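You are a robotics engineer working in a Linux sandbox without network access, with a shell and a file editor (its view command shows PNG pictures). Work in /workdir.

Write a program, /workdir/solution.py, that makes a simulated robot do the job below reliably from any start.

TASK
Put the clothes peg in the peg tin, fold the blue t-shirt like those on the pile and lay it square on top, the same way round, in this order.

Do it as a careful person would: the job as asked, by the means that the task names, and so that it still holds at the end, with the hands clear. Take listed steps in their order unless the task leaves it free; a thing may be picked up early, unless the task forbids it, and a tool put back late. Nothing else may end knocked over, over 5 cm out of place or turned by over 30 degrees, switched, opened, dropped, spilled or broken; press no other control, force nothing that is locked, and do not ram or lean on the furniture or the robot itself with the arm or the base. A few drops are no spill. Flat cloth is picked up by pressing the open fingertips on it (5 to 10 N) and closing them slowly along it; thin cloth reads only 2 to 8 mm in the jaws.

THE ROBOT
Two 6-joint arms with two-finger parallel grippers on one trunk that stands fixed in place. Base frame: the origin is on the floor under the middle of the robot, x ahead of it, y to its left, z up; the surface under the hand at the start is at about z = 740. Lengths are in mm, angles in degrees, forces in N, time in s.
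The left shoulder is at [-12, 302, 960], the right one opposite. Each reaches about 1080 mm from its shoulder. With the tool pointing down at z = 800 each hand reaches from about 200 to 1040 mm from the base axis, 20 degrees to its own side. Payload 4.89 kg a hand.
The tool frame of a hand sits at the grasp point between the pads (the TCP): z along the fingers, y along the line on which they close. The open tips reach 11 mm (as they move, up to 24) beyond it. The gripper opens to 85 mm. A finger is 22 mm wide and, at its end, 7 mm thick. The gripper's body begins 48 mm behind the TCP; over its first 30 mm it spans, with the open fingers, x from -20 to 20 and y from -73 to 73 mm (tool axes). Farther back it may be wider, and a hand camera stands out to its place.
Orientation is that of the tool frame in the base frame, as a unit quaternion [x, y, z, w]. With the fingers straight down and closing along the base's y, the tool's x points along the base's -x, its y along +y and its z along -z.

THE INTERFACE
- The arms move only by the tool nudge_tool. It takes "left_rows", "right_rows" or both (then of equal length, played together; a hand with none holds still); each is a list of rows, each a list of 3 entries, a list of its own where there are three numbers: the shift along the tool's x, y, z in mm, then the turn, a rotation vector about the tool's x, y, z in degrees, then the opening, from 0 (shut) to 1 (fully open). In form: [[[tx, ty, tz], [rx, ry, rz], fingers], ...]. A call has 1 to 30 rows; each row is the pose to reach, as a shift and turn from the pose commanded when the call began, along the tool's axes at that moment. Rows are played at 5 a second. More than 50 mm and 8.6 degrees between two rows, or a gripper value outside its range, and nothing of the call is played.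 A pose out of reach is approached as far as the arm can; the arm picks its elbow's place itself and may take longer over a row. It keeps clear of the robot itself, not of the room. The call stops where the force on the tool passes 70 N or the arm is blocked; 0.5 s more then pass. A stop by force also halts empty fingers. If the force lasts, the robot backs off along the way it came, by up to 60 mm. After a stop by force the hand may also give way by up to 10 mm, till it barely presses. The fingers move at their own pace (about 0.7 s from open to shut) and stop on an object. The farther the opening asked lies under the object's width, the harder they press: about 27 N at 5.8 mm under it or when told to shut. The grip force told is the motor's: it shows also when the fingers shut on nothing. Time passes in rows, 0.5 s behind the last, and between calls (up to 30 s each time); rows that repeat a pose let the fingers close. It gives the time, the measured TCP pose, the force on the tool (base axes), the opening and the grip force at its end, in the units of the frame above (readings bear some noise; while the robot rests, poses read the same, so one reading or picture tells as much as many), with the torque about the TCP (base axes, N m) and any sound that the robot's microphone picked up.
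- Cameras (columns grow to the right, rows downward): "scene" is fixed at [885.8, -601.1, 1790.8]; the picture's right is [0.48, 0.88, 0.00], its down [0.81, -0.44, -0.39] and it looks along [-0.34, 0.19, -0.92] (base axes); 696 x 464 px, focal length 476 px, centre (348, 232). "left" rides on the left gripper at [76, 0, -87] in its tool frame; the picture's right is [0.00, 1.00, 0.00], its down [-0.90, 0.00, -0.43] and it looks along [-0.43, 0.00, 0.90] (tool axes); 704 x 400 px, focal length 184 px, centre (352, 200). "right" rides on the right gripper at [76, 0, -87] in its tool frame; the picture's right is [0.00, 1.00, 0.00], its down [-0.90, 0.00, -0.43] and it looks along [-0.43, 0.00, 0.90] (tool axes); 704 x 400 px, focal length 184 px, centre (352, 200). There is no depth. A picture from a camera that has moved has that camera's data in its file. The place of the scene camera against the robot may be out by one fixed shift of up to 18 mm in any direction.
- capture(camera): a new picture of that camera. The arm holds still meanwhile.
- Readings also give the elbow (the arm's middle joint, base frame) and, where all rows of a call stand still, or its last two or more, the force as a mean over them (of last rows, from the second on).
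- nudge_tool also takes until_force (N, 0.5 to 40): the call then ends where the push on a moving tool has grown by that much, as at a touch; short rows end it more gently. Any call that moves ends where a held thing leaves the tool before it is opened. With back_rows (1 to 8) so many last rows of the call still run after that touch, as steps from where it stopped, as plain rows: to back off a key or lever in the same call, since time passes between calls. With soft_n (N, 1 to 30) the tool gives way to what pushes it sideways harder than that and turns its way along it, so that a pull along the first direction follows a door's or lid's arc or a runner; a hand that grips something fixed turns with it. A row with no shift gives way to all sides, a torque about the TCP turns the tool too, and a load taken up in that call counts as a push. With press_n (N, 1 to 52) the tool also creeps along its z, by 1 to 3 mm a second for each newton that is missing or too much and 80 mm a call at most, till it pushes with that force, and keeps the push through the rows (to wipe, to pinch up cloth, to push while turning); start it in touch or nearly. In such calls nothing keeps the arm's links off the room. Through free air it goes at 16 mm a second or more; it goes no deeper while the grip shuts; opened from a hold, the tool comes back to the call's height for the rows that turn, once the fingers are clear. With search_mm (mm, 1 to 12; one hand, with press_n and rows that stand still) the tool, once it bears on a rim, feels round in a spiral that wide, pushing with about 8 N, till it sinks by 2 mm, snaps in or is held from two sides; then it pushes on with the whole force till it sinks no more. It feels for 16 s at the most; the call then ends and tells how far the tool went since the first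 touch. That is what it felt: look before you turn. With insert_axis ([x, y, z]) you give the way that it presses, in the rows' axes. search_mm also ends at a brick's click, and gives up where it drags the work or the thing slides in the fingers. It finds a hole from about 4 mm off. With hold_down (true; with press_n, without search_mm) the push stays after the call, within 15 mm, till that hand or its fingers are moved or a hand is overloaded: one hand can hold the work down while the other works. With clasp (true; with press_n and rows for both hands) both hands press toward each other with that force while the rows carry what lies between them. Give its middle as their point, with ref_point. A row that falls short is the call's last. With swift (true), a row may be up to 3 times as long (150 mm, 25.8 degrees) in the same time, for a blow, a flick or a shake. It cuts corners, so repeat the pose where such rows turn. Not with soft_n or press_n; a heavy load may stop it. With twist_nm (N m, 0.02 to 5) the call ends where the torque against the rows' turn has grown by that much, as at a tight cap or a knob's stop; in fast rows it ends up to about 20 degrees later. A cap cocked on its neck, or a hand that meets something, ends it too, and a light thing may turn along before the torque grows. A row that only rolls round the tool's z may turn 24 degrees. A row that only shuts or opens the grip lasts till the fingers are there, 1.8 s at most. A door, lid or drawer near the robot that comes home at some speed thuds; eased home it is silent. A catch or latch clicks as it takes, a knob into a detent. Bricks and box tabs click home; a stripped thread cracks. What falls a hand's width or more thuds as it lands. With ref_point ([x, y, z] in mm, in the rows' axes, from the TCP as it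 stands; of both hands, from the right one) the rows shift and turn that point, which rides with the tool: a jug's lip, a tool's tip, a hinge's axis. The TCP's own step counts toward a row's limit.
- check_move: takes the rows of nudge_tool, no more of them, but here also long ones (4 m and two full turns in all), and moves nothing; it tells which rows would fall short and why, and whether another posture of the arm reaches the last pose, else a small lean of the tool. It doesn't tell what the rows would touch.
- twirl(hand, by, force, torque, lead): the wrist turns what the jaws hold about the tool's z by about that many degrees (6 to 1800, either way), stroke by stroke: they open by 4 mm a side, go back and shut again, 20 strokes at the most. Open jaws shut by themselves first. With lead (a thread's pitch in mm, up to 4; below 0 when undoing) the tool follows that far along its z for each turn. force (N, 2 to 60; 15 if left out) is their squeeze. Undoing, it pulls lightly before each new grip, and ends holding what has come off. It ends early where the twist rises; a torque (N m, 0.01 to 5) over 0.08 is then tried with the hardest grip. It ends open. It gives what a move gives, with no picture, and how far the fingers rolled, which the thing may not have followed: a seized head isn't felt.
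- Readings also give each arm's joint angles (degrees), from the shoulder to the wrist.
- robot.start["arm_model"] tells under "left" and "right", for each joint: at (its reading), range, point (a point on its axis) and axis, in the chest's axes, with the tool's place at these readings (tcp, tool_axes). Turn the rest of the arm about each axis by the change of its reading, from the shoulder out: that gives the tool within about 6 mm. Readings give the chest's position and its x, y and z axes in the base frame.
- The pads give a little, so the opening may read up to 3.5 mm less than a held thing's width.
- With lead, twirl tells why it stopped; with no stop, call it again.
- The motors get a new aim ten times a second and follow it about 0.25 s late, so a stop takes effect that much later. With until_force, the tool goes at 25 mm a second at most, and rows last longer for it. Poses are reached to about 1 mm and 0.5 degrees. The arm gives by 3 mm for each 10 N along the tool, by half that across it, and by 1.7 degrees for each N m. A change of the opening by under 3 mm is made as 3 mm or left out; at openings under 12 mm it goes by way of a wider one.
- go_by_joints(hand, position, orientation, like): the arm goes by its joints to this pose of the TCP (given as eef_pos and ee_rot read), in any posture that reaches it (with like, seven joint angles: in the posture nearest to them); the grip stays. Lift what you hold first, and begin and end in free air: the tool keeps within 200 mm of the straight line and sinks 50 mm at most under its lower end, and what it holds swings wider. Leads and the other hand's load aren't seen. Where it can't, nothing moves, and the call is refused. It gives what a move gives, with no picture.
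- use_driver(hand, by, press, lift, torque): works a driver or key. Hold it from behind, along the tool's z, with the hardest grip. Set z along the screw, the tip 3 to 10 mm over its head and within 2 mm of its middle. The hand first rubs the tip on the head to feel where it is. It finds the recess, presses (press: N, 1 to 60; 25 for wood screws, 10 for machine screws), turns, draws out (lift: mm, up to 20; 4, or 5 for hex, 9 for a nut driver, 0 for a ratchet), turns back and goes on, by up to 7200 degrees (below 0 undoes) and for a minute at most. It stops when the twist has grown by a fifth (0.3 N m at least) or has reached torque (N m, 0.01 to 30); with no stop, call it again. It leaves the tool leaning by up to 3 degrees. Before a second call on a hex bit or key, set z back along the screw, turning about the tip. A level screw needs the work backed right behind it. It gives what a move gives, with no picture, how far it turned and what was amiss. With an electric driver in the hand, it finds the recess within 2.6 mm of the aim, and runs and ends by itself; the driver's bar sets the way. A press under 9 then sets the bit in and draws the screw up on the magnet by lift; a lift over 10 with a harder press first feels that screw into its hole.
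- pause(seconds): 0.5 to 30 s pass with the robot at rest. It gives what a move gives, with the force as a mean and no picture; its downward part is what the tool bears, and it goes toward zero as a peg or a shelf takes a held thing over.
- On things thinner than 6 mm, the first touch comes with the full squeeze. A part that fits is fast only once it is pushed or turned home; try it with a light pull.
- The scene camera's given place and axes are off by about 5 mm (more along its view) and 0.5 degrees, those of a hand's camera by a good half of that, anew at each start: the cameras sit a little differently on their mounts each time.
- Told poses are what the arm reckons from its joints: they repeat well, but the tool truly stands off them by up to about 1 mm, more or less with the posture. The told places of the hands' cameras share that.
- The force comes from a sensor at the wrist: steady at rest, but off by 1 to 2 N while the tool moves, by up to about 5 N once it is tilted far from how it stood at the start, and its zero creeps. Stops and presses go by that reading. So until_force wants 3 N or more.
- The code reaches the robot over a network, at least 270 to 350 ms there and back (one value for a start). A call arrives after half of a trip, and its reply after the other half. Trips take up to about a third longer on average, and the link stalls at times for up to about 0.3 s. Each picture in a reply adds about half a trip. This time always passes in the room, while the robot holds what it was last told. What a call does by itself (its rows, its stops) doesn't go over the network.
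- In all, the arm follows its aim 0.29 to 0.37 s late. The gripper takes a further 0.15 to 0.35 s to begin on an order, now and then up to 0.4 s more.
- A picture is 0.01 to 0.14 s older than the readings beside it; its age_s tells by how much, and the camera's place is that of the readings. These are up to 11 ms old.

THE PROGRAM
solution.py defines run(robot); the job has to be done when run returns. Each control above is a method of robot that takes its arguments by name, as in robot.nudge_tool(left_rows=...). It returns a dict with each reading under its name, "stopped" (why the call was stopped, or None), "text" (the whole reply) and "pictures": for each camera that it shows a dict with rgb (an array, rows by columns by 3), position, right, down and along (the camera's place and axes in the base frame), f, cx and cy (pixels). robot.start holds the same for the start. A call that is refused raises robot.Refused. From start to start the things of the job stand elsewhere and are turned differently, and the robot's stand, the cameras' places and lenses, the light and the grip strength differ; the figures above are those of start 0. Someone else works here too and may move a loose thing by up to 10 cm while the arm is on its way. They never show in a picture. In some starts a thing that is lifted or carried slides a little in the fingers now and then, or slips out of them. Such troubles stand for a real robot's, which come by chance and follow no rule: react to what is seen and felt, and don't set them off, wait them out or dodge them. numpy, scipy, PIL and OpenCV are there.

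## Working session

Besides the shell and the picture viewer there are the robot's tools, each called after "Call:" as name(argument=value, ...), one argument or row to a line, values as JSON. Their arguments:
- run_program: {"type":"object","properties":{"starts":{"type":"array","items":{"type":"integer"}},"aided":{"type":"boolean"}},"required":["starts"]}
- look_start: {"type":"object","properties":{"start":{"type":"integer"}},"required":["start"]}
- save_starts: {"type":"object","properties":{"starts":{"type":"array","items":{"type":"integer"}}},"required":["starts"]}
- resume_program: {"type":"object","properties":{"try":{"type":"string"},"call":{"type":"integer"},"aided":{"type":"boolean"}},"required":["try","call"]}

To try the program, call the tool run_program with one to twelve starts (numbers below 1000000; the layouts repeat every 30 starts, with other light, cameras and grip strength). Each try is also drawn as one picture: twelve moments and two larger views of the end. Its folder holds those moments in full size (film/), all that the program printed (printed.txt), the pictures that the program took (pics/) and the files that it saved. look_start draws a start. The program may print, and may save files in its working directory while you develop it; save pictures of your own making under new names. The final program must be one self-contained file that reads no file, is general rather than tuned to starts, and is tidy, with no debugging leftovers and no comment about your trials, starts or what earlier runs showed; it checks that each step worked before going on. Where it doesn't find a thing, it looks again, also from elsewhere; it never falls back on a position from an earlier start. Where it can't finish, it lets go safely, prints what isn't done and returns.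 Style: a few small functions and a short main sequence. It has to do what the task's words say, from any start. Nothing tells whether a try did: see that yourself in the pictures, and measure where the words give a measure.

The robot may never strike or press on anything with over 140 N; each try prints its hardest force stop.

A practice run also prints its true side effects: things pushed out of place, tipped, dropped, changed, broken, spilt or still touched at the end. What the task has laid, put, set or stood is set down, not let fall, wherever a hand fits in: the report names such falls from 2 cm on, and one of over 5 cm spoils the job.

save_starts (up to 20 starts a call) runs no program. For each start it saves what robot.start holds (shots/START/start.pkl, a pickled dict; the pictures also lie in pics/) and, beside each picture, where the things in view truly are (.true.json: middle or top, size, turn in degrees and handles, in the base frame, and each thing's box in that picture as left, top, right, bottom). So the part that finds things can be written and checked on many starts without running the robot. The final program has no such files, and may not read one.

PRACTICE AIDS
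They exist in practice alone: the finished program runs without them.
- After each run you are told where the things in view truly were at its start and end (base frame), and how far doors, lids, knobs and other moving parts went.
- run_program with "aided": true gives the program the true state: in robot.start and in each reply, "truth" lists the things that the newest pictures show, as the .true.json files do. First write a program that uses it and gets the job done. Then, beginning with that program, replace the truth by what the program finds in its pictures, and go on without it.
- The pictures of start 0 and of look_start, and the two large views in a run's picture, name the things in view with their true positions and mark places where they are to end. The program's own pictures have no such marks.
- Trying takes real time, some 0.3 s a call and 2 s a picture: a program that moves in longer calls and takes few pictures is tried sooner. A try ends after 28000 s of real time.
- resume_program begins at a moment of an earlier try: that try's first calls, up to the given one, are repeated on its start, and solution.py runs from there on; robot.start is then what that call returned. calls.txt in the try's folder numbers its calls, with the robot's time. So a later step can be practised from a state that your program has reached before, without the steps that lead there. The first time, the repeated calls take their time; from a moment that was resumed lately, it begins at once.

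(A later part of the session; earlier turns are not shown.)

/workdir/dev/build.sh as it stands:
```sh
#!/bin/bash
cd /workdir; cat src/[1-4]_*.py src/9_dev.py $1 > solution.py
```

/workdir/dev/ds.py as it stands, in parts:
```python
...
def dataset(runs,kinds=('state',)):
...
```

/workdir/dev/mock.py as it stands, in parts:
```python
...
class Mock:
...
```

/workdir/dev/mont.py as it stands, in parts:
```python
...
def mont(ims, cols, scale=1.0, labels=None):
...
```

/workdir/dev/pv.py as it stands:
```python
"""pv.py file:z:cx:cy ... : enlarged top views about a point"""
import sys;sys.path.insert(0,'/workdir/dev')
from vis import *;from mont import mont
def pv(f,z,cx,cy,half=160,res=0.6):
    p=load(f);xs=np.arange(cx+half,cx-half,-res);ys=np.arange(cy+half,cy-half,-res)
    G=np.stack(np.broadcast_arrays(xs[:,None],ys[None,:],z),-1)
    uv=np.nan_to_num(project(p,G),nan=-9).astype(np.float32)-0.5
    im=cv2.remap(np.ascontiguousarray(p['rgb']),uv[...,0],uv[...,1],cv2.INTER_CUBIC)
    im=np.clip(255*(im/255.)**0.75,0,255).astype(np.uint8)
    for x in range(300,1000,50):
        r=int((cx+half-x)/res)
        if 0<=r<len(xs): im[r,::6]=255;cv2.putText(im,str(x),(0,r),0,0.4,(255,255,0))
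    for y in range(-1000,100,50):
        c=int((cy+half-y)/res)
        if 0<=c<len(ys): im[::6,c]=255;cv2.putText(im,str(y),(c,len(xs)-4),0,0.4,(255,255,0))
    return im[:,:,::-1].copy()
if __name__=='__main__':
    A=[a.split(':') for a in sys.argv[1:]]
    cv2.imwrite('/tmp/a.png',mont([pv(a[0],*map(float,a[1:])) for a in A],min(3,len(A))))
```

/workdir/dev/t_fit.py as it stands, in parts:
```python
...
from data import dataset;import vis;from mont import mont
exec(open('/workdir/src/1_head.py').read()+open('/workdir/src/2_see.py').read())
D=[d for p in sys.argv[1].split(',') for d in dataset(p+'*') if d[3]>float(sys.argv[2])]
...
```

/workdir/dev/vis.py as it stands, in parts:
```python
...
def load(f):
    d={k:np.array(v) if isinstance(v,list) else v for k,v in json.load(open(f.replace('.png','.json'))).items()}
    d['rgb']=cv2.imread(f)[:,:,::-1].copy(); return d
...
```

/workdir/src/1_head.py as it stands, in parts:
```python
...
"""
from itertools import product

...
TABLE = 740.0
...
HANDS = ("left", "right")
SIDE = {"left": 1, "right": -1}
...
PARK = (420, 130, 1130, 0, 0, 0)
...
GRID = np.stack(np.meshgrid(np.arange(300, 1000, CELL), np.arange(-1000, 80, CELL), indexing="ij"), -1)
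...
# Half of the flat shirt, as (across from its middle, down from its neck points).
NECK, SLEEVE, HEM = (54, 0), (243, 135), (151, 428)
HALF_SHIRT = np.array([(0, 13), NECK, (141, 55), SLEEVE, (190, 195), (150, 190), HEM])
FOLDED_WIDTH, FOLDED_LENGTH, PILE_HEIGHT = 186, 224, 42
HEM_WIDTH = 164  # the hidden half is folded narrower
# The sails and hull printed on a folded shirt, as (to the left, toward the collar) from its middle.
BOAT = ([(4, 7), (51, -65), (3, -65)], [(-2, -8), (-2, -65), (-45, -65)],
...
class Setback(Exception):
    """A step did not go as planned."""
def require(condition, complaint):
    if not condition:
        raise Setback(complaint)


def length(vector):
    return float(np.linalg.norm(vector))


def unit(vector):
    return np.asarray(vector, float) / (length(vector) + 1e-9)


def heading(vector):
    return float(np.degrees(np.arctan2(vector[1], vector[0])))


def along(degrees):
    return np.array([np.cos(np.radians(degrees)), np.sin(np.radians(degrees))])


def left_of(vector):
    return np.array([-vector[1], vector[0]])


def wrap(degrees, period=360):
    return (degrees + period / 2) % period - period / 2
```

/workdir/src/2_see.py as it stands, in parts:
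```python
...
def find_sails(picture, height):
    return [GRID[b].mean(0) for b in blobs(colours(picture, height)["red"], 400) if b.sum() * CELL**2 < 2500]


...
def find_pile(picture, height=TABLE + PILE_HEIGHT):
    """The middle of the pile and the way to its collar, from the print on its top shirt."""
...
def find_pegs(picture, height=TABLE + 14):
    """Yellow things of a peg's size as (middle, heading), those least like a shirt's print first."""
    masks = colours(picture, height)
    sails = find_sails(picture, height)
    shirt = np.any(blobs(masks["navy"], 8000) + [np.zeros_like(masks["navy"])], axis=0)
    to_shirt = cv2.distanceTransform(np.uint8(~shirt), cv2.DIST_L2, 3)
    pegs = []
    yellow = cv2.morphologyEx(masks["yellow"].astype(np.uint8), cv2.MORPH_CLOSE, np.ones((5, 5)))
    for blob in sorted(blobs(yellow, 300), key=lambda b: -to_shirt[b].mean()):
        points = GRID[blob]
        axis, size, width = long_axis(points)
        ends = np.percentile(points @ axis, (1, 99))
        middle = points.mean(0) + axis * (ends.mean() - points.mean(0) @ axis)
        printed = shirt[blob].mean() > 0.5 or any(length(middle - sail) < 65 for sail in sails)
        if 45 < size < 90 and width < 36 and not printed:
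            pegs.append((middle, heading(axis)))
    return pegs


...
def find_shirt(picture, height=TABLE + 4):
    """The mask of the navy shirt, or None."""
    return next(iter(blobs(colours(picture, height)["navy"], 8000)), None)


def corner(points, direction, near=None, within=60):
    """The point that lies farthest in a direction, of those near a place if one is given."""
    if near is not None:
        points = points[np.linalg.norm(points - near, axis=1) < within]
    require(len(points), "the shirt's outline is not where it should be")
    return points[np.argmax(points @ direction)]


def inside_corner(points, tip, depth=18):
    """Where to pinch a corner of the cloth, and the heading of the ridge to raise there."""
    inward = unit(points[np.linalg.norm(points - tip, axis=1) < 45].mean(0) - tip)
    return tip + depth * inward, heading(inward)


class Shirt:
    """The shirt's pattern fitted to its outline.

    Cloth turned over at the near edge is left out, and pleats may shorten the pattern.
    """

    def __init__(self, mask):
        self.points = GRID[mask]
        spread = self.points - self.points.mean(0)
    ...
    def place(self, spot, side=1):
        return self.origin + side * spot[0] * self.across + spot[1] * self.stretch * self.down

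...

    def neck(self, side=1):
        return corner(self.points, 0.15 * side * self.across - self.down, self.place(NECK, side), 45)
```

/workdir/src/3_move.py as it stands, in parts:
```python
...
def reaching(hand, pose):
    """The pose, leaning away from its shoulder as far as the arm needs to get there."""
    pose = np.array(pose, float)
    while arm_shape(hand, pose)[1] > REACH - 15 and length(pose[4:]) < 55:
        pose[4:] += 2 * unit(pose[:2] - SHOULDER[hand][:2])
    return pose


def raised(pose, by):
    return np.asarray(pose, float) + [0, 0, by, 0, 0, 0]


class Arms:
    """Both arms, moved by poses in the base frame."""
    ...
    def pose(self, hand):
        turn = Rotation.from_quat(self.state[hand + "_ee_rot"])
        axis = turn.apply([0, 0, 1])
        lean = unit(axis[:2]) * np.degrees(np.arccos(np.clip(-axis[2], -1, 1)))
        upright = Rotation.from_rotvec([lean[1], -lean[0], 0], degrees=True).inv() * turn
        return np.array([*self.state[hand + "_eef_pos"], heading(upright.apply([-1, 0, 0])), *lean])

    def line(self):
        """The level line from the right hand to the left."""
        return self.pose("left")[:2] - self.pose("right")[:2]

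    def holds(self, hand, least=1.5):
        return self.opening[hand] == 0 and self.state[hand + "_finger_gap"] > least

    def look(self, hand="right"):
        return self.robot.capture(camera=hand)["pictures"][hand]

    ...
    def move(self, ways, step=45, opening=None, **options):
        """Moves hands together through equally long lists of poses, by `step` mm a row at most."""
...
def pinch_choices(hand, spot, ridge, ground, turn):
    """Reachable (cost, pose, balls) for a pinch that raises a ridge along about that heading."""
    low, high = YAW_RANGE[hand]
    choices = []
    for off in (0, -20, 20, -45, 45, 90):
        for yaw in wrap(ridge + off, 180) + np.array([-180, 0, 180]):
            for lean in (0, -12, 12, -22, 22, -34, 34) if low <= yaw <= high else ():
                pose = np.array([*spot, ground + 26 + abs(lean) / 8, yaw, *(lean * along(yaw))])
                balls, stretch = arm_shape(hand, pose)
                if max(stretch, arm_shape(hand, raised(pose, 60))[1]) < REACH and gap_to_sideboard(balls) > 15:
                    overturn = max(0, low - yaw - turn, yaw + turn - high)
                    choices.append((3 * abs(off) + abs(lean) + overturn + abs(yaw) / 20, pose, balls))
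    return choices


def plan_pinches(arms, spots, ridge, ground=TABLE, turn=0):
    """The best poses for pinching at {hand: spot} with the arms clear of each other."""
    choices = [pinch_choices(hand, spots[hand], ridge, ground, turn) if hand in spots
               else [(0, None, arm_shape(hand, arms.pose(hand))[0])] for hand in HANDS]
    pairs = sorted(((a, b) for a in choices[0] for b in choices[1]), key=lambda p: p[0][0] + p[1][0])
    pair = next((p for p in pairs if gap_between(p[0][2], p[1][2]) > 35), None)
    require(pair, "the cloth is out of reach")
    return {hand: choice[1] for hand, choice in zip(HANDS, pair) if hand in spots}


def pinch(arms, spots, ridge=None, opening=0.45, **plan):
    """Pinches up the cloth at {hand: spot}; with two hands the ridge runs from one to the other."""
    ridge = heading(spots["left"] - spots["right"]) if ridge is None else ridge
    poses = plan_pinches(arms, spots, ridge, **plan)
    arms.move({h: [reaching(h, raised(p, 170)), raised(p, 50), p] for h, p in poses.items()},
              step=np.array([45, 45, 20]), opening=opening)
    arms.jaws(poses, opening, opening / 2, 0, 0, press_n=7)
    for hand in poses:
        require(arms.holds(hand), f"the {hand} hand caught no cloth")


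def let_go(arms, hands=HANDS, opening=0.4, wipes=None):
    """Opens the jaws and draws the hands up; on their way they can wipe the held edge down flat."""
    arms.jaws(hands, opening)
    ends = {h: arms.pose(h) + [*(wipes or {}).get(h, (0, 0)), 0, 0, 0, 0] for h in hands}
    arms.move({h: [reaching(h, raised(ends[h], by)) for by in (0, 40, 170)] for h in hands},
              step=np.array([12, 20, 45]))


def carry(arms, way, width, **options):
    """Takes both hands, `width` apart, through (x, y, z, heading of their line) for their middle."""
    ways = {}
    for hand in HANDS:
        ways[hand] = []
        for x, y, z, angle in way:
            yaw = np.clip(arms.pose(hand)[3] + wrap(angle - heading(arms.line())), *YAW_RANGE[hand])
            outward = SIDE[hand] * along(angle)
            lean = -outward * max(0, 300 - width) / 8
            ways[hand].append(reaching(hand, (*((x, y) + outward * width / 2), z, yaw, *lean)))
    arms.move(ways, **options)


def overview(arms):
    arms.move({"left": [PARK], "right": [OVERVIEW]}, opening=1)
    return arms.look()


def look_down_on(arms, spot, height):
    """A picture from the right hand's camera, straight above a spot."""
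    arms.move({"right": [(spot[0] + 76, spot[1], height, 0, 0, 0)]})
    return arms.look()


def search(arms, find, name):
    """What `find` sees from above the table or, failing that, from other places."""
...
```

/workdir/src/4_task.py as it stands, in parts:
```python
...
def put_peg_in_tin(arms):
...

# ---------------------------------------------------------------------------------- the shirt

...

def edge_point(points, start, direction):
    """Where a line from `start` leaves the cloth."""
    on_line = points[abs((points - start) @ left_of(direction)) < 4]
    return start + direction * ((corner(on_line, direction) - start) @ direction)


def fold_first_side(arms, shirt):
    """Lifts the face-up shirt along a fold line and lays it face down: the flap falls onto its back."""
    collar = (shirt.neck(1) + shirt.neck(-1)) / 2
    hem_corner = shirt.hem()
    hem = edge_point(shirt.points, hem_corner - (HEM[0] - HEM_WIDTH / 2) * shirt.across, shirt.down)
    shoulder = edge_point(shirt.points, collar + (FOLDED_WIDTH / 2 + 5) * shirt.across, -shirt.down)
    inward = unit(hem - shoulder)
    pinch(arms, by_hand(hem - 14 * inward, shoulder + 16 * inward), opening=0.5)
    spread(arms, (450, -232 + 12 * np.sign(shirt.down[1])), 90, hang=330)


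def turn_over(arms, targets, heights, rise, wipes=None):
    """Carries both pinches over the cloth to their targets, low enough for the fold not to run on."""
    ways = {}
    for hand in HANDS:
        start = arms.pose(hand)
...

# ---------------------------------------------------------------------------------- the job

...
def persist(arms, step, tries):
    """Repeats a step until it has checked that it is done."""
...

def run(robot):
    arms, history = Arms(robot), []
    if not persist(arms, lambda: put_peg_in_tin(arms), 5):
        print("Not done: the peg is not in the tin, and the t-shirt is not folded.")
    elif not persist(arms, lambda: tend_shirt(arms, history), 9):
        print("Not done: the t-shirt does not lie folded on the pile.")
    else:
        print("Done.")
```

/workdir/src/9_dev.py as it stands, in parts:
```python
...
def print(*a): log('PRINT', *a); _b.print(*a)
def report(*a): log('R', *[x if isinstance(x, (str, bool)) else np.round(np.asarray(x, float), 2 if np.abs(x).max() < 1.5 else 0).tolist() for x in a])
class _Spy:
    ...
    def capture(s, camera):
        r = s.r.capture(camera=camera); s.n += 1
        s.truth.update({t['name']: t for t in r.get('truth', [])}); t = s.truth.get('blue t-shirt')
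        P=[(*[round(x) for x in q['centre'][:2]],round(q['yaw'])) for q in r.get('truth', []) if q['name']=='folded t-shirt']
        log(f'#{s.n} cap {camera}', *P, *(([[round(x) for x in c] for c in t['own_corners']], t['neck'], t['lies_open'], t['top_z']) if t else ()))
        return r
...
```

```bash
cd /workdir; cp -r src /tmp/src_v17; python - <<'EOF'
import re
def sub(f,a,b):
    s=open(f).read(); assert s.count(a)==1,(f,a,s.count(a)); open(f,'w').write(s.replace(a,b))
H,S,M='src/1_head.py','src/2_see.py','src/3_move.py'
sub(H,"""NECK, SLEEVE, HEM = (54, 0), (243, 135), (151, 428)
HALF_SHIRT = np.array([(0, 13), NECK, (141, 55), SLEEVE, (190, 195), (150, 190), HEM])
FOLDED_WIDTH, FOLDED_LENGTH, PILE_HEIGHT = 186, 224, 42
HEM_WIDTH = 164  # the hidden half is folded narrower
""","""NECK, SEAM, SLEEVE, HEM = (54, 0), (141, 55), (243, 135), (151, 428)
HALF_SHIRT = np.array([(0, 13), NECK, SEAM, SLEEVE, (190, 195), (150, 190), HEM])
FOLDED_WIDTH, FOLDED_LENGTH, PILE_HEIGHT = 188, 228, 42
HEM_WIDTH = 162  # the hidden half is folded narrower
CREASE = 194  # from the collar to the last fold; hanging the shirt from that fold adds the rest
""")
sub(S,"-to_shirt[b].mean()","-to_shirt[b].min()")
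sub(S,"""class Shirt:""",'''def edge_point(points, start, direction):
    """Where a line from `start` leaves the cloth."""
    on_line = points[abs((points - start) @ left_of(direction)) < 4]
    return start + direction * ((corner(on_line, direction) - start) @ direction)


def outline(mask, down):
    """A folded shirt's axis from collar to hem, its collar end, length and side edges."""
    require(mask is not None, "the shirt is not to be seen")
    points = GRID[cv2.morphologyEx(np.uint8(mask), cv2.MORPH_CLOSE, np.ones((25, 1))) > 0]
    for _ in range(2):
        depth, offset = points @ down, points @ left_of(down)
        rows = np.arange(depth.min() + 50, depth.max() - 25, 6)
        require(len(rows) > 8, "the shirt is bunched up")
        edges = np.array([np.percentile(offset[abs(depth - row) < 3], (0, 100)) for row in rows])
        slope, middle = np.polyfit(rows - depth.min(), edges.mean(1), 1)
        top, down = depth.min() * down + middle * left_of(down), unit(down + slope * left_of(down))
    return down, top, np.ptp(depth), edges - edges.mean()


class Shirt:''')
sub(S,"""    def neck(self, side=1):
        return corner(self.points, 0.15 * side * self.across - self.down, self.place(NECK, side), 45)
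""","""    def shoulder(self, side=1):
        return edge_point(self.points, self.place((SEAM[0] - 8, SEAM[1]), side), -self.down)

    def neck(self, side=1):
        return corner(self.points, 0.15 * side * self.across - self.down, self.place(NECK, side), 45)
""")
sub(M,"for lean in (0, -12, 12, -22, 22, -34, 34) if","for lean in (0, -10, 10, -17, 17, -25, 25, -34, 34) if")
sub(M,"3 * abs(off) + abs(lean) + overturn","3 * abs(off) + lean**2 / 25 + overturn")
sub(M,'''def plan_pinches(arms, spots, ridge, ground=TABLE, turn=0):
    """The best poses for pinching at {hand: spot} with the arms clear of each other."""
''','''def plan_pinches(arms, spots, ridge=None, ground=TABLE, turn=0):
    """The best poses for pinching at {hand: spot}; two hands raise one ridge between them."""
    ridge = heading(spots["left"] - spots["right"]) if ridge is None else ridge
''')
sub(M,'''def pinch(arms, spots, ridge=None, opening=0.45, **plan):
    """Pinches up the cloth at {hand: spot}; with two hands the ridge runs from one to the other."""
    ridge = heading(spots["left"] - spots["right"]) if ridge is None else ridge
    poses = plan_pinches(arms, spots, ridge, **plan)
''','''def pinch(arms, poses, opening):
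    """Presses the open fingertips on the cloth at {hand: pose} and closes them along it."""
''')
sub(M,'''def carry(arms, way, width, **options):
    """Takes both hands, `width` apart, through (x, y, z, heading of their line) for their middle."""
    ways = {}
    for hand in HANDS:
        ways[hand] = []
''','''def carry(arms, way, width, tuck=None, **options):
    """Takes both hands, `width` apart, through (x, y, z, heading of their line) for their middle.

    The hands stand upright or, with `tuck`, lean toward each other by that much more than now.
    """
    ways = {}
    for hand in HANDS:
        ways[hand] = []
        inward = 0 if tuck is None else max(5, -SIDE[hand] * arms.pose(hand)[4:] @ unit(arms.line())) + tuck
''')
sub(M,'''            lean = -outward * max(0, 300 - width) / 8
            ways[hand].append(reaching(hand, (*((x, y) + outward * width / 2), z, yaw, *lean)))''','''            ways[hand].append(reaching(hand, (*((x, y) + outward * width / 2), z, yaw, *(-inward * outward))))''')
sub(M,'''    def holds(self''','''    def middle(self):
        return (self.pose("left")[:3] + self.pose("right")[:3]) / 2

    def holds(self''')
s=open('src/4_task.py').read()
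peg=s[:s.index('# ---------------------------------------------------------------------------------- the shirt')]
new='''# ---------------------------------------------------------------------------------- spreading

def spread(arms, middle, angle, hang):
    """Lifts the shirt in both hands, pulls it taut and draws it down onto the table toward the robot."""
    x, y = middle
    top = TABLE + hang + 70
    start, width = arms.middle(), length(arms.line())
    turn = wrap(angle - heading(arms.line()))
    carry(arms, [(*start[:2], start[2] + 110, angle - turn),
                 ((start[0] + 620) / 2, (start[1] + y) / 2, top - 120, angle - turn / 2),
                 (620, y, top, angle)], max(width - 10, 260))
    carry(arms, [(620, y, top, angle)], 570, step=8, until_force=3)
    far = min(x + hang + 50, 840)
    carry(arms, [(far, y, top, angle), (far - 10, y, top - 70, angle), (x + 70, y, TABLE + 65, angle),
                 (x, y, TABLE + 33, angle)], length(arms.line()) - 16, step=np.array([35, 30, 35, 25]))
    let_go(arms)


def shake_out(arms, points):
    """Hangs the shirt from its farthest tip, takes the end that trails and spreads it between the two."""
    free = points[(points[:, 1] < -70) | (points[:, 0] < 500)]
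    require(len(free), "the shirt is out of reach")
    spot, ridge = inside_corner(points, free[np.linalg.norm(free - points.mean(0), axis=1).argmax()])
    pinch(arms, plan_pinches(arms, {"right": spot}, ridge), 0.6)
    held = arms.pose("right")
    way = [(560, -140, 1300), (560, -100, 1270), (560, -560, 820)]
    arms.move({"right": [raised(held, 120)] + [reaching("right", (*p, held[3], 0, 0)) for p in way],
               "left": [PARK] * 3 + [(560, -100, 1100, 0, 0, 0)]})
    tail = find_shirt(arms.look("left"))
    require(tail is not None, "the shirt's end is not to be seen")
    spot, ridge = inside_corner(GRID[tail], corner(GRID[tail], along(90)))
    pinch(arms, plan_pinches(arms, {"left": spot}, ridge), 0.6)
    spread(arms, (430, -260), 90, hang=340)


def by_hand(first, second):
    """Two spots as {hand: spot}, the left hand taking the one more on its side."""
    return dict(zip(HANDS, sorted((first, second), key=lambda spot: -spot @ along(105))))


def side_hold(arms, shirt):
    """Poses that take a hem corner and the shoulder or sleeve above it, and where to lay the shirt."""
    for side, (upper, slant) in product((1, -1), ((shirt.shoulder, 0), (shirt.sleeve, 16))):
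        with suppress(Setback):
            hem, top = (inside_corner(shirt.points, tip)[0] for tip in (shirt.hem(side), upper(side)))
            require(220 < length(hem - top) < 430, "that side does not lie free")
            spots = by_hand(hem, top)
            hem_side = 1 if spots["left"] is hem else -1
            angle = 90 - slant * hem_side
            poses = plan_pinches(arms, spots, turn=wrap(angle - heading(spots["left"] - spots["right"])))
            report("hold", side, slant, hem, top)
            return poses, (420, -250 + 28 * hem_side), angle
    return None


def spread_out(arms):
    """Spreads and turns the shirt until it lies flat, front up and across the table."""
    since_shaken = []
    for _ in range(10):
        picture = overview(arms)
        mask = find_shirt(picture)
        shirt = Shirt(search(arms, find_shirt, "shirt") if mask is None else mask)
        front_up = any(length(sail - shirt.place((0, 165))) < 70 for sail in find_sails(picture, TABLE + 4))
        report("state", shirt.match, shirt.openness, front_up, heading(shirt.down), shirt.stretch)
        if front_up and shirt.openness > 0.8 and shirt.match > 0.86 and abs(shirt.down[1]) > 0.85:
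            return shirt
        since_shaken.append(shirt.openness)
        stuck = len(since_shaken) > 4 or (len(since_shaken) > 2 and max(since_shaken[-2:]) < 0.75)
        hold = None if stuck or shirt.openness < 0.4 else side_hold(arms, shirt)
        if hold:
            pinch(arms, hold[0], 0.55)
            spread(arms, *hold[1:], hang=390)
        else:
            since_shaken.clear()
            shake_out(arms, shirt.points)
    raise Setback("the shirt does not lie flat")


# ---------------------------------------------------------------------------------- folding

def fold_first_side(arms, shirt):
    """Lifts the shirt along a fold line and lays it front down: the flap falls onto its back."""
    hem = corner(shirt.points, shirt.down - shirt.across, shirt.hem(), HEM[0] - HEM_WIDTH / 2)
    shoulder = corner(shirt.points, shirt.across - 0.3 * shirt.down, shirt.neck(), 55)
    inward = unit(hem - shoulder)
    pinch(arms, plan_pinches(arms, by_hand(hem - 14 * inward, shoulder + 16 * inward)), 0.5)
    spread(arms, (438, -246 + 12 * np.sign(shirt.down[1])), 90, hang=330)


def mirrored(spot, start, end):
    normal = left_of(unit(end - start))
    return spot - 2 * normal * ((spot - start) @ normal)


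def turn_over(arms, ends, rise, lean=(0, 0)):
    """Carries both pinches in a low arc to {hand: (x, y, z)}, leaning the fingers on the way."""
    ways = {}
    for hand in HANDS:
        start = arms.pose(hand)
        end = np.array([*ends[hand], start[3], *(start[4:] + lean)])
        apex = rise * length(end[:2] - start[:2])
        ways[hand] = [reaching(hand, raised(start + part * (end - start), lift * apex))
                      for part, lift in ((0.1, 0.45), (0.4, 1), (0.9, 0.1), (1, 0))]
    arms.move(ways, step=22)


def fold_second_side(arms):
    """Folds the far side in so that the collar lies in the middle; gives the way to the hem."""
    shirt = Shirt(search(arms, find_shirt, "shirt"))
    inward = -shirt.outward
    down = left_of(inward) * np.sign(left_of(inward) @ shirt.down)
    collar, hem, sleeve = (shirt.neck(1) + shirt.neck(-1)) / 2, shirt.hem(), shirt.sleeve()
    to_collar, to_hem = (shirt.near_edge + spot @ inward for spot in (collar, hem))
    report("first side", to_collar, to_hem, (hem - collar) @ down, shirt.match, shirt.openness)
    require(shirt.match > 0.86 and abs(to_collar - FOLDED_WIDTH / 2) < 17 and 205 < to_hem < 260
            and (hem - collar) @ down > 395, "the first side is not folded straight")
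    fold = (collar + inward * (0.75 * FOLDED_WIDTH + 6 - to_collar / 2), hem + inward * (HEM_WIDTH + 6 - to_hem))
    hem, sleeve = hem - 14 * (inward + down), inside_corner(shirt.points, sleeve, 17)[0]
    spots = by_hand(hem, sleeve)
    pinch(arms, plan_pinches(arms, spots, heading(down)), 0.4)
    turn_over(arms, {h: (*(mirrored(hem, *fold) + 6 * down), TABLE + 38) if spots[h] is hem
                     else (*mirrored(sleeve, *fold), TABLE + 48) for h in HANDS}, 0.25, 40 * inward)
    let_go(arms, opening=0.2, wipe=-32 * inward)
    return down


def end_spots(points, down, inset):
    """Where to pinch the two corners of a folded shirt's lower end."""
    end = points[points @ down > (points @ down).max() - 45]
    return [edge_point(points, corner(end, across) - 21 * across, down) - inset * down
            for across in (left_of(down), -left_of(down))]


def fold_in_half(arms, down):
    """Lays the hem up onto the shoulders."""
    mask = find_shirt(overview(arms), TABLE + 9)
    down, top, size, edges = outline(mask, down)
    widths = np.ptp(edges, axis=1)
    report("strip", size, widths[::8], heading(down))
    require(size > 395 and widths.max() < FOLDED_WIDTH + 18 and widths[:15].min() > FOLDED_WIDTH - 28,
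            "the sides are not folded straight")
    spots = dict(zip(HANDS, sorted(end_spots(GRID[mask], down, 13), key=lambda spot: spot[0])))
    pinch(arms, plan_pinches(arms, spots), 0.45)
    crease = top + (CREASE - 8 * (down[1] > 0)) * down
    turn_over(arms, {h: (*mirrored(spots[h], crease, crease + left_of(down)), TABLE + 48) for h in HANDS}, 0.36)
    let_go(arms, opening=0.25)
    return down


def see_packet(arms, down):
    """Checks the folded shirt; gives its points and the way to its last fold."""
    mask = find_shirt(overview(arms), TABLE + 16)
    down, _, size, edges = outline(mask, down)
    report("packet", size, np.ptp(edges, axis=1)[::4], heading(down))
    require(abs(size - CREASE - 6) < 24 and np.ptp(edges) < FOLDED_WIDTH + 22, "the last fold is not square")
    return GRID[mask], down


def pinch_packet(arms, points, down, turn=0):
    spots = dict(zip(HANDS, end_spots(points, down, 9)))
    pinch(arms, plan_pinches(arms, spots, ground=TABLE + 5, turn=turn), 0.48)


def make_room(arms, points, down):
    """Draws the folded shirt to the left end of the table."""
    pinch_packet(arms, points, down)
    x, y, z = arms.middle()
    carry(arms, [(x, y, z + 12, 180), (495, -40, z + 8, 180), (495, -35, z + 4, 180)],
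          length(arms.line()), tuck=0, step=20)
    let_go(arms, opening=0.25)


# ---------------------------------------------------------------------------------- the pile

class Pile:
    """The pile's middle, the way to its collars and, once it has been moved, its home."""

    def __init__(self, arms):
        self.arms, self.middle, self.up, self.home = arms, None, None, None

    def measure(self, near, height=PILE_HEIGHT):
        picture = look_down_on(self.arms, near - (40, 0), TABLE + 300)
        found = find_pile(picture, TABLE + height) or find_pile(overview(self.arms), TABLE + height)
        require(found, "the pile is not to be seen")
        self.middle, self.up = found

    def slide_to(self, end, height=PILE_HEIGHT):
        """Pushes the pile sideways with both open fingertips against its lowest shirt."""
        start = self.middle
        push = left_of(self.up) * np.sign(left_of(self.up) @ (end - start))

        def behind(middle, back, z):
            return (*(middle - (FOLDED_WIDTH / 2 + 12 + back) * push), TABLE + z, heading(push), *(15 * push))

        self.arms.move({"right": [behind(start, 40, 220), behind(start, 40, 70), behind(start, 40, 21),
                                  behind(end, 0, 21), behind(end, 30, 23), behind(end, 30, 220)]},
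                       step=np.array([45, 40, 15, 14, 15, 40]), opening=1)
        self.measure(end, height)

    def fetch(self, y):
        self.measure(search(self.arms, find_pile, "pile")[0])
        self.home = self.middle
        self.slide_to(np.array([min(self.home[0], 500), y]))
        require(abs(self.middle[1] - y) < 40, "the pile did not come along")

    def put_back(self, height=PILE_HEIGHT):
        self.measure(self.middle, height)
        if abs(self.middle[1] - self.home[1]) > 20:
            self.slide_to(self.home + (6, 0), height)
        report("back", self.middle - self.home, heading(self.up))
        return length(self.middle - self.home) < 35


def lay_on_pile(arms, points, down, pile):
    """Hangs the folded shirt from its last fold and draws it over the pile, front up."""
    up, angle = pile.up, heading(pile.up) + 90
    pinch_packet(arms, points, down, turn=wrap(heading(up) - heading(down)))
    start, width = arms.middle()[:2], length(arms.line()) + 3
    turn = wrap(angle - heading(arms.line()))
    top = TABLE + PILE_HEIGHT + 24
    edge = pile.middle - up * FOLDED_LENGTH / 2
    hung, beyond = start - 140 * down, edge + 250 * up
    carry(arms, [(*(start - 25 * down), TABLE + 90, angle - turn), (*hung, TABLE + 270, angle - turn),
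                 (*((hung + beyond) / 2), top + 245, angle - turn / 2), (*beyond, top + 245, angle)],
          width, tuck=13, step=28)
    carry(arms, [(*beyond, top + 160, angle), (*(edge + 62 * up), top + 38, angle), (*(edge + 24 * up), top + 14, angle)],
          width, tuck=0, step=np.array([20, 22, 15]))
    let_go(arms, opening=0.2, wipe=-40 * up)


def check_neat(arms, pile):
    """The shirt has to lie front up, square and flush with the pile's edges."""
    arms.move({"left": [PARK]})
    picture = look_down_on(arms, pile.middle, TABLE + 380)
    mask, front = find_shirt(picture, TABLE + PILE_HEIGHT + 14), find_pile(picture, TABLE + LAID_HEIGHT)
    require(mask is not None and front, "the shirt's front does not show")
    spots = (GRID[mask] - pile.middle) @ np.array([left_of(pile.up), pile.up]).T
    beyond = np.array([spots.max(0), -spots.min(0)]) - (FOLDED_WIDTH / 2, FOLDED_LENGTH / 2)
    edges = outline(mask, -pile.up)[3]
    bumps = edges - np.vander(np.arange(len(edges)), 2) @ np.polyfit(np.arange(len(edges)), edges, 1)
    askew, aside = wrap(heading(front[1]) - heading(pile.up)), (front[0] - pile.middle) @ left_of(pile.up)
    report("laid", beyond.T.ravel(), np.ptp(edges, axis=1)[::4], abs(bumps).max(), askew, aside, (front[0] - pile.middle) @ pile.up)
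    require(abs(beyond).max() < 20 and abs(beyond.sum(0)).max() < 22 and abs(bumps).max() < 10
            and abs(askew) < 9 and abs(aside) < 18, "the shirt does not lie neatly on the pile")


def clear_pile(arms, pile):
    """Takes the shirt off the pile and out of its way, and slides the pile back."""
    points = GRID[search(arms, find_shirt, "shirt")]
    if (points[points[:, 0] < pile.middle[0] + 120, 1] < pile.middle[1] + 170).sum() > 500:
        spot = points[np.linalg.norm(points - points.mean(0), axis=1).argmin()]
        pinch(arms, plan_pinches(arms, {"right": spot}, 0, ground=TABLE + LAID_HEIGHT), 0.6)
        held = arms.pose("right")
        way = [(*spot, 1150), (760, -280, 1150), (790, -280, 1000), (770, -280, TABLE + 70)]
        arms.move({"right": [reaching("right", (*p, held[3], 0, 0)) for p in way]}, step=30)
        let_go(arms, ["right"], 0.6)
        return False
    return pile.put_back()


def fold_onto_pile(arms, pile):
    if pile.home is not None:
        require(persist(arms, lambda: clear_pile(arms, pile), 4), "the pile is not back in its place")
        pile.home = None
    fold_first_side(arms, spread_out(arms))
    points, down = see_packet(arms, fold_in_half(arms, fold_second_side(arms)))
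    if down[1] > 0:
        make_room(arms, points, down)
        points, down = see_packet(arms, down)
    pile.fetch(points[:, 1].min() - 130)
    lay_on_pile(arms, points, down, pile)
    check_neat(arms, pile)
    require(persist(arms, lambda: pile.put_back(LAID_HEIGHT), 3), "the pile is not back in its place")
    check_neat(arms, pile)
    return True


'''
job=s[s.index('# ---------------------------------------------------------------------------------- the job'):]
job=job[:job.index('def run(robot)')]+'''def run(robot):
    arms = Arms(robot)
    pile = Pile(arms)
    if not persist(arms, lambda: put_peg_in_tin(arms), 6):
        print("Not done: the peg is not in the tin, and the t-shirt is not folded.")
    elif persist(arms, lambda: fold_onto_pile(arms, pile), 7):
        print("Done.")
    else:
        if pile.home is not None:
            persist(arms, pile.put_back, 2)
        print("Not done: the t-shirt does not lie neatly folded on the pile.")
'''
open('src/4_task.py','w').write(peg+new+job)
sub(H,"from itertools import product","from contextlib import suppress\nfrom itertools import product")
sub(H,"FOLDED_WIDTH, FOLDED_LENGTH, PILE_HEIGHT = 188, 228, 42\n","FOLDED_WIDTH, FOLDED_LENGTH = 188, 228\nPILE_HEIGHT, LAID_HEIGHT = 42, 70  # without and with the blue shirt\n")
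sub(M,'''opening=0.4, wipes=None):''','''opening=0.4, wipe=(0, 0)):''')
sub(M,'''[*(wipes or {}).get(h, (0, 0)), 0, 0, 0, 0]''','''[*wipe, 0, 0, 0, 0]''')
sub('src/9_dev.py',"t['neck'], t['lies_open'], t['top_z'])","t['neck'], t['lies_open'], t['top_z'], *([[[round(x) for x in c] for c in t['corners']]] if t['centre'][2]>780 and t['lies_open']>0.2 else []))")
EOF
cat dev/ds.py; sed -n 1,60p dev/dry.py
```

```text
"""dataset of 'state' pictures with truth from aided logs"""
import sys,glob,re,ast;sys.path.insert(0,'/workdir/dev')
import vis,numpy as np
def dataset(runs,kinds=('state',)):
    out=[]
    for r in runs:
        for d in sorted(glob.glob(f'/workdir/runs/{r}_start*')):
            fs=sorted(f for f in glob.glob(d+'/pics/*.png') if '/000_' not in f);k=-1;last=None;prev=''
            for l in open(d+'/log.txt'):
                if ' cap ' in l:
                    k+=1;m=re.search(r'(\[\[.*\]\]) (\[.*\])',l);T=(np.array(ast.literal_eval(m[1]),float),np.array(ast.literal_eval(m[2]))) if m else None
                m=re.search(r'pinch<(\w+)',l)
                if m: prev=m[1]
                if l.startswith('R ') and l.split()[1] in kinds and T is not None:
                    if last is None or abs(last-T[0]).max()>8: out.append(dict(f=fs[k],corners=T[0],neck=T[1],prev=prev,name=r[-2:]+'/'+d.split('start')[1]+'/'+fs[k][-13:-10]))
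                    last=T[0]
    return out
"""dry run of the steps on recorded pictures"""
import sys,os,inspect,glob,traceback;sys.path.insert(0,'/workdir/dev')
import vis,mock
os.makedirs('/tmp/dry',exist_ok=True);os.chdir('/tmp/dry');open('log.txt','w')
exec(open('/workdir/solution.py').read())
R='/workdir/runs/'
def test(name,pics,f,mirror=False):
    log('=====',name)
    m=mock.Mock(18);q=list(pics)
    def cap(camera):
        p=vis.load(R+(q.pop(0) if len(q)>1 else q[0]))
        if mirror:
            M=np.array([1,-1,1]);p['position']=p['position']*M+[0,-480,0];p['along']=p['along']*M;p['down']=p['down']*M;p['right']=-p['right']*M;p['rgb']=p['rgb'][:,::-1].copy()
        return {'pictures':{camera:p}}
    m.capture=cap
    arms=Arms(_Spy(m))
    try: log('->',f(arms))
    except Exception: log(traceback.format_exc()[-500:])
if __name__=='__main__':
    test('peg',['008_start18/pics/013_right.png','../shots/18/pics/000_right.png','../shots/18/pics/000_left.png']+['../shots/18/pics/000_left.png']*3+['008_start18/pics/013_right.png'],put_peg_in_tin)
    test('heap',['008_start18/pics/013_right.png','008_start18/pics/020_left.png'],lambda a:tend_shirt(a,[]))
    test('side',['009_start18/pics/033_right.png'],lambda a:tend_shirt(a,[]))
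    P=['009_start18/pics/060_right.png','014_start18/pics/073_right.png','014_start18/pics/082_right.png','014_start18/pics/093_right.png','008_start18/pics/013_right.png','008_start18/pics/013_right.png','016_start18/pics/108_right.png','016_start18/pics/108_right.png','016_start18/pics/121_right.png']
    test('fold',P,lambda a:tend_shirt(a,[]))
    test('fold mirrored',P[:3],lambda a:tend_shirt(a,[]),True)
    test('lay mirrored',P[3:4],lambda a:lay_on_pile(a,along(-90),np.array([490,-440]),along(0)),True)
```

```bash
cd /workdir; dev/build.sh; cat > dev/t_hold.py <<'EOF'
import sys,os,time;sys.path.insert(0,'/workdir/dev')
from pv import *;from ds import dataset;import mock
os.makedirs('/tmp/dry',exist_ok=True);os.chdir('/tmp/dry');open('log.txt','w')
exec(open('/workdir/solution.py').read())
ims=[];names=[]
arms=Arms(mock.Mock(18))
for e in dataset(sys.argv[1].split(',')):
    p=load(e['f']);m=find_shirt(p);s=Shirt(m)
    if s.openness<0.4: continue
    res,half,cx,cy=2.6,310,590,-250;im=pv(e['f'],744,cx,cy,half,res)
    px=lambda q:(int((cy+half-q[1])/res),int((cx+half-q[0])/res))
    P=[s.place(q,1) for q in HALF_SHIRT]+[s.place(q,-1) for q in HALF_SHIRT[::-1]]
    cv2.polylines(im,[np.int32([px(q) for q in P])],True,(0,255,0),1)
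    fu=any(length(sail - s.place((0, 165))) < 70 for sail in find_sails(p, TABLE + 4))
    t=time.time()
    if fu and s.openness > 0.8 and s.match > 0.86 and abs(s.down[1]) > 0.85:
        hem = corner(s.points, s.down - s.across, s.hem(), HEM[0] - HEM_WIDTH / 2)
        sh = corner(s.points, s.across - 0.3 * s.down, s.neck(), 55)
        for q in(hem,sh): cv2.circle(im,px(q),4,(0,255,255),-1)
        for q in(s.hem(),s.neck()): cv2.circle(im,px(q),2,(255,255,255),-1)
        try: plan_pinches(arms, by_hand(hem - 14 * unit(hem-sh), sh + 16 * unit(hem-sh)));tag='F'
        except Setback: tag='F unreach'
    else:
        h=side_hold(arms,s);tag='none'
        if h:
            tag=''
            for k,q in h[0].items(): cv2.circle(im,px(q),4,(0,0,255) if k=='right' else (255,0,255),-1)
    cv2.putText(im,f'{s.match:.2f} {s.openness:.2f} {tag} {time.time()-t:.1f}s',(30,34),0,0.45,(255,255,255))
    ims.append(im);names.append(e['name'])
cv2.imwrite('/tmp/a.png',mont(ims,8,1,names))
EOF
python dev/t_hold.py 017
```

```text
(no output)
```

View /tmp/a.png

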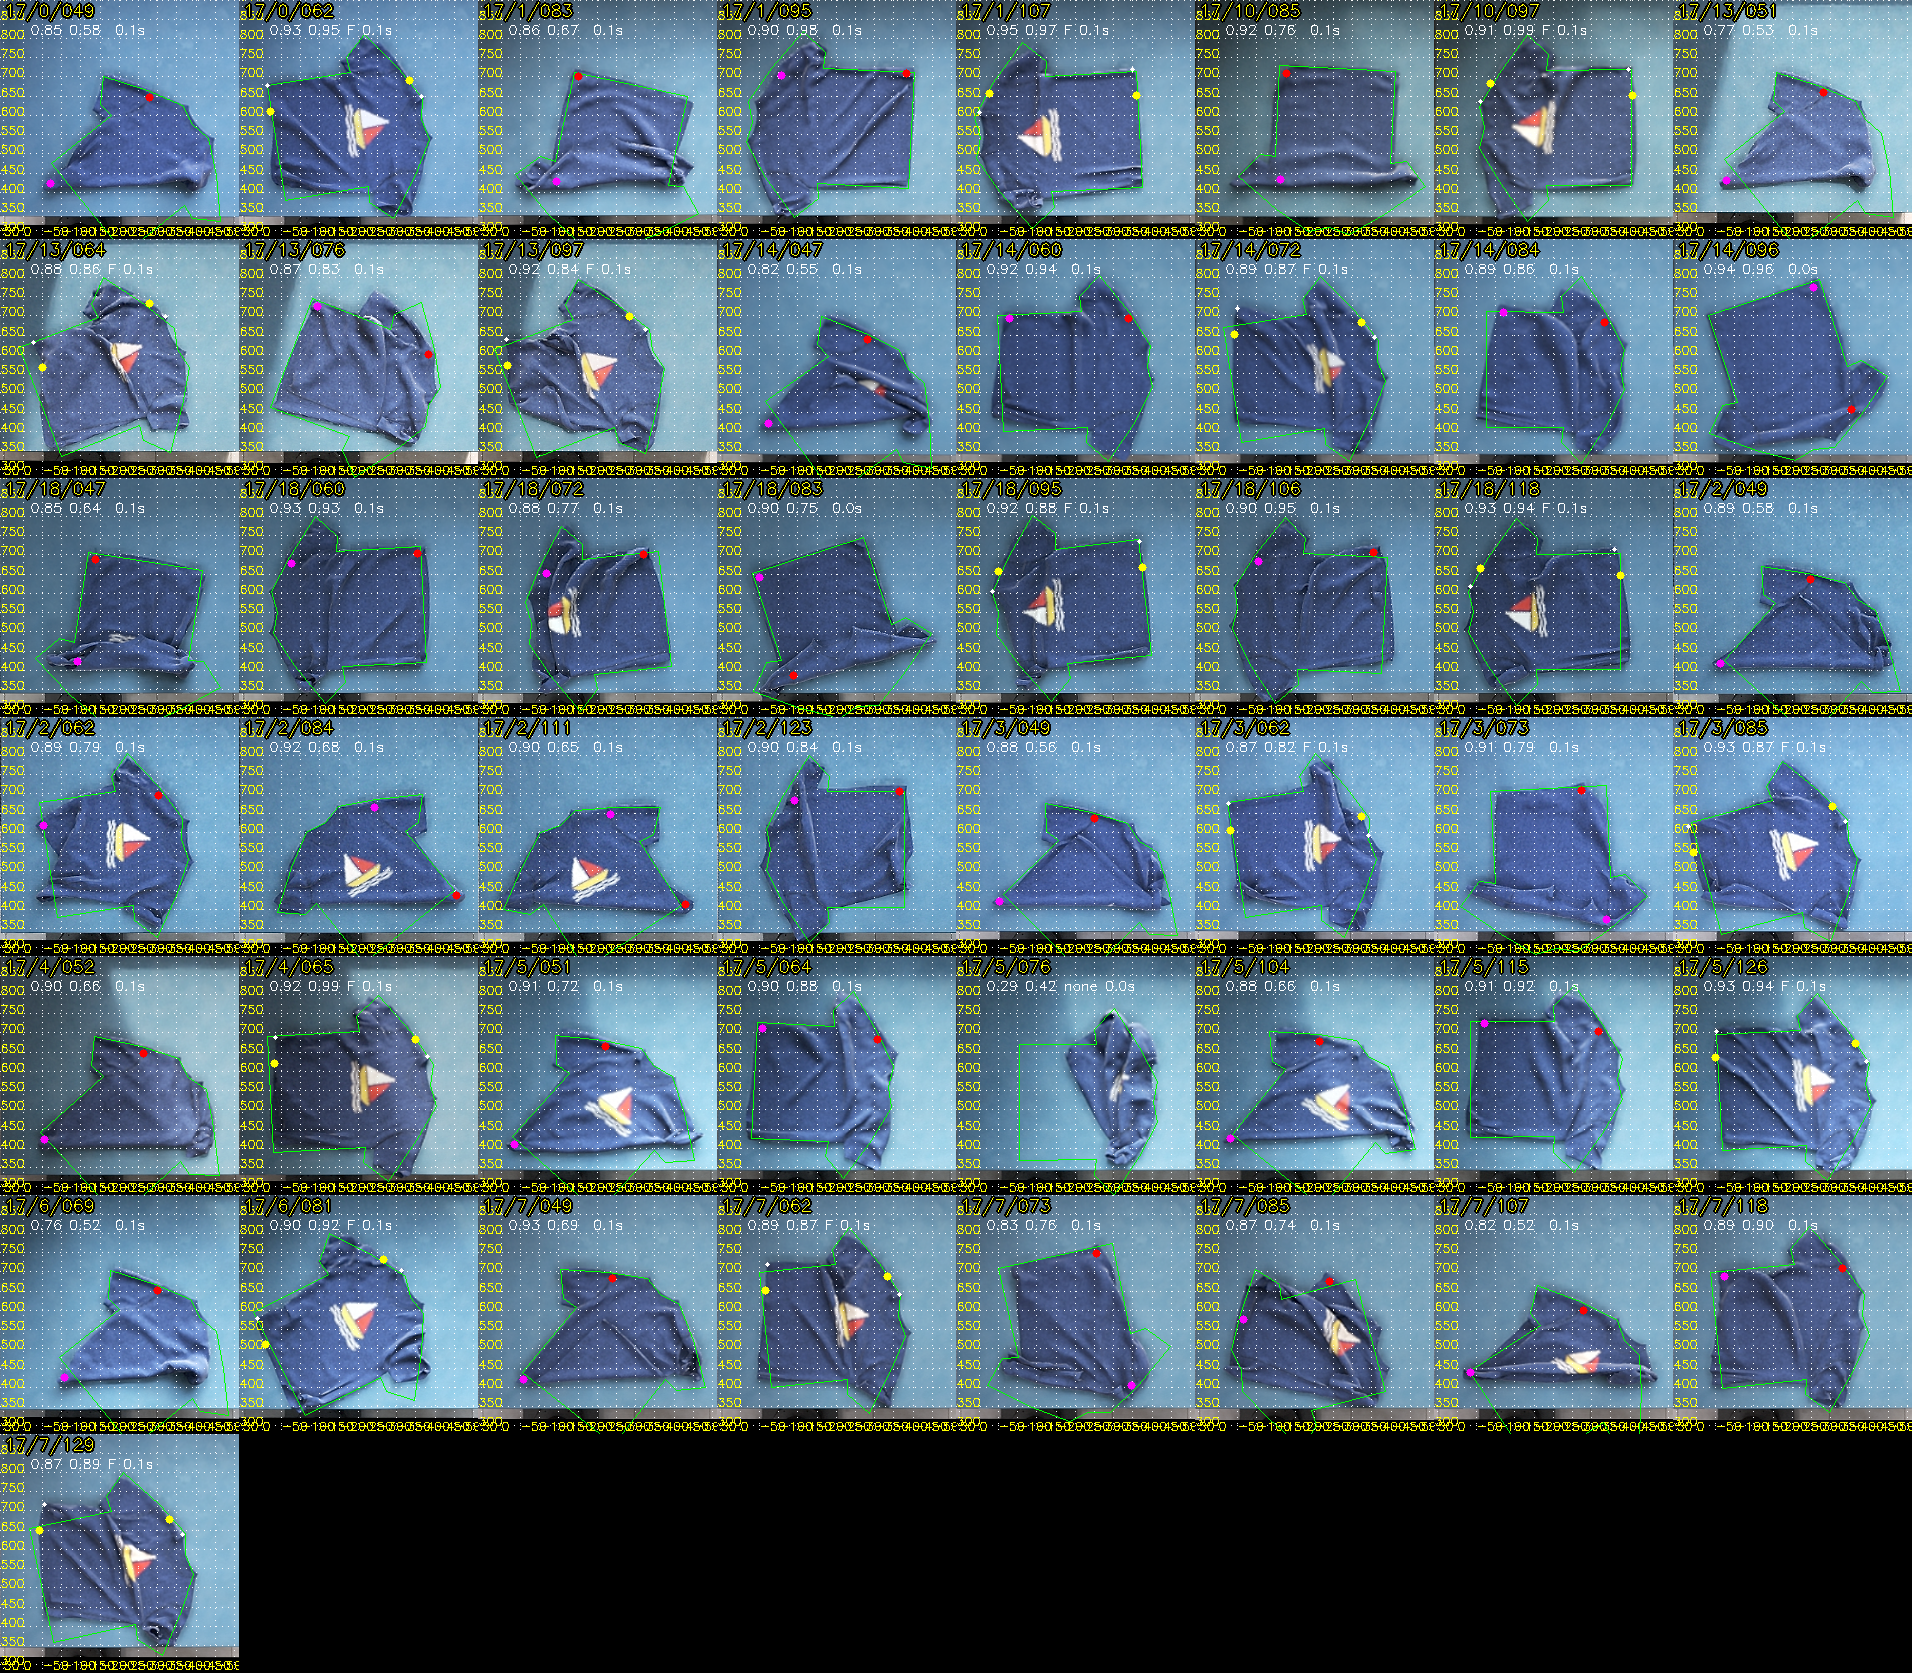

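```bash
cd /workdir; cat > dev/e5.py <<'EOF'

def side_view(arms, pile):
    arms.move({"left": [PARK]})
    arms.move({"right": [(pile[0]+40, pile[1]-200, 1000, 0,0,0),(pile[0]+40, pile[1]-200, 780, 0,0,35)]},opening=1);arms.look()
    arms.move({"right": [(pile[0]+40, pile[1]-200, 1000, 0,0,0)]})

def entry(arms):
    pile = Pile(arms)
    points, down = see_packet(arms, fold_in_half(arms, fold_second_side(arms)))
    pile.fetch(points[:, 1].min() - 130)
    lay_on_pile(arms, points, down, pile)
    try: check_neat(arms, pile)
    except Setback as e: print(e)
    side_view(arms, pile.middle)
    print(persist(arms, lambda: clear_pile(arms, pile), 4))
    overview(arms)
EOF
dev/build.sh dev/e5.py
```

```text
(no output)
```

Call:
resume_program(
  try="017_start10",
  call=83,
  aided=true,
)

```text
start 10: the program ran to its end; ended at 381 s after 57 calls; force stops 0; side effects: none; picture: runs/025_start10/film.png
truly, at the start (base frame, mm): clothes peg middle [549.0, -59.0, 748.0], turned -88.0 degrees; peg tin middle [713.0, -731.0, 765.0], turned -85.0 degrees; blue t-shirt middle [555.0, -389.0, 772.0], its own corners (two of the hem, then the upper outer ends) [[634.0, -385.0, 741.0], [562.0, -393.0, 741.0], [506.0, -291.0, 741.0], [610.0, -466.0, 741.0]], the middle of its top edge [471.0, -366.0, 745.0], 21% lying open; coffee jug middle [827.0, 200.0, 975.0], turned 0.0 degrees
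truly, at the end (base frame, mm): clothes peg middle [713.0, -731.0, 752.0], turned 0.0 degrees; peg tin middle [713.0, -731.0, 765.0], turned -85.0 degrees; blue t-shirt middle [790.0, -271.0, 768.0], its own corners (two of the hem, then the upper outer ends) [[679.0, -214.0, 750.0], [655.0, -334.0, 754.0], [845.0, -336.0, 742.0], [787.0, -263.0, 765.0]], the middle of its top edge [893.0, -225.0, 789.0], 27% lying open; coffee jug middle [827.0, 200.0, 975.0], turned 0.0 degrees; tablet dish middle [690.0, 395.0, 910.0], turned 180.0 degrees
truly, parts that move: radio tuning knob turns from 0 (shut) to 270 (open) degrees: 0 at the start, 0 to 0 on the way, 0 at the end; radio volume knob turns from 0 (shut) to 270 (open) degrees: 0 at the start, 0 to 0 on the way, 0 at the end; right buffet top drawer slides from 0 (shut) to 290 (open) mm: 0 at the start, 0 to 0 on the way, 0 at the end
the shirt does not lie neatly on the pile
True
```

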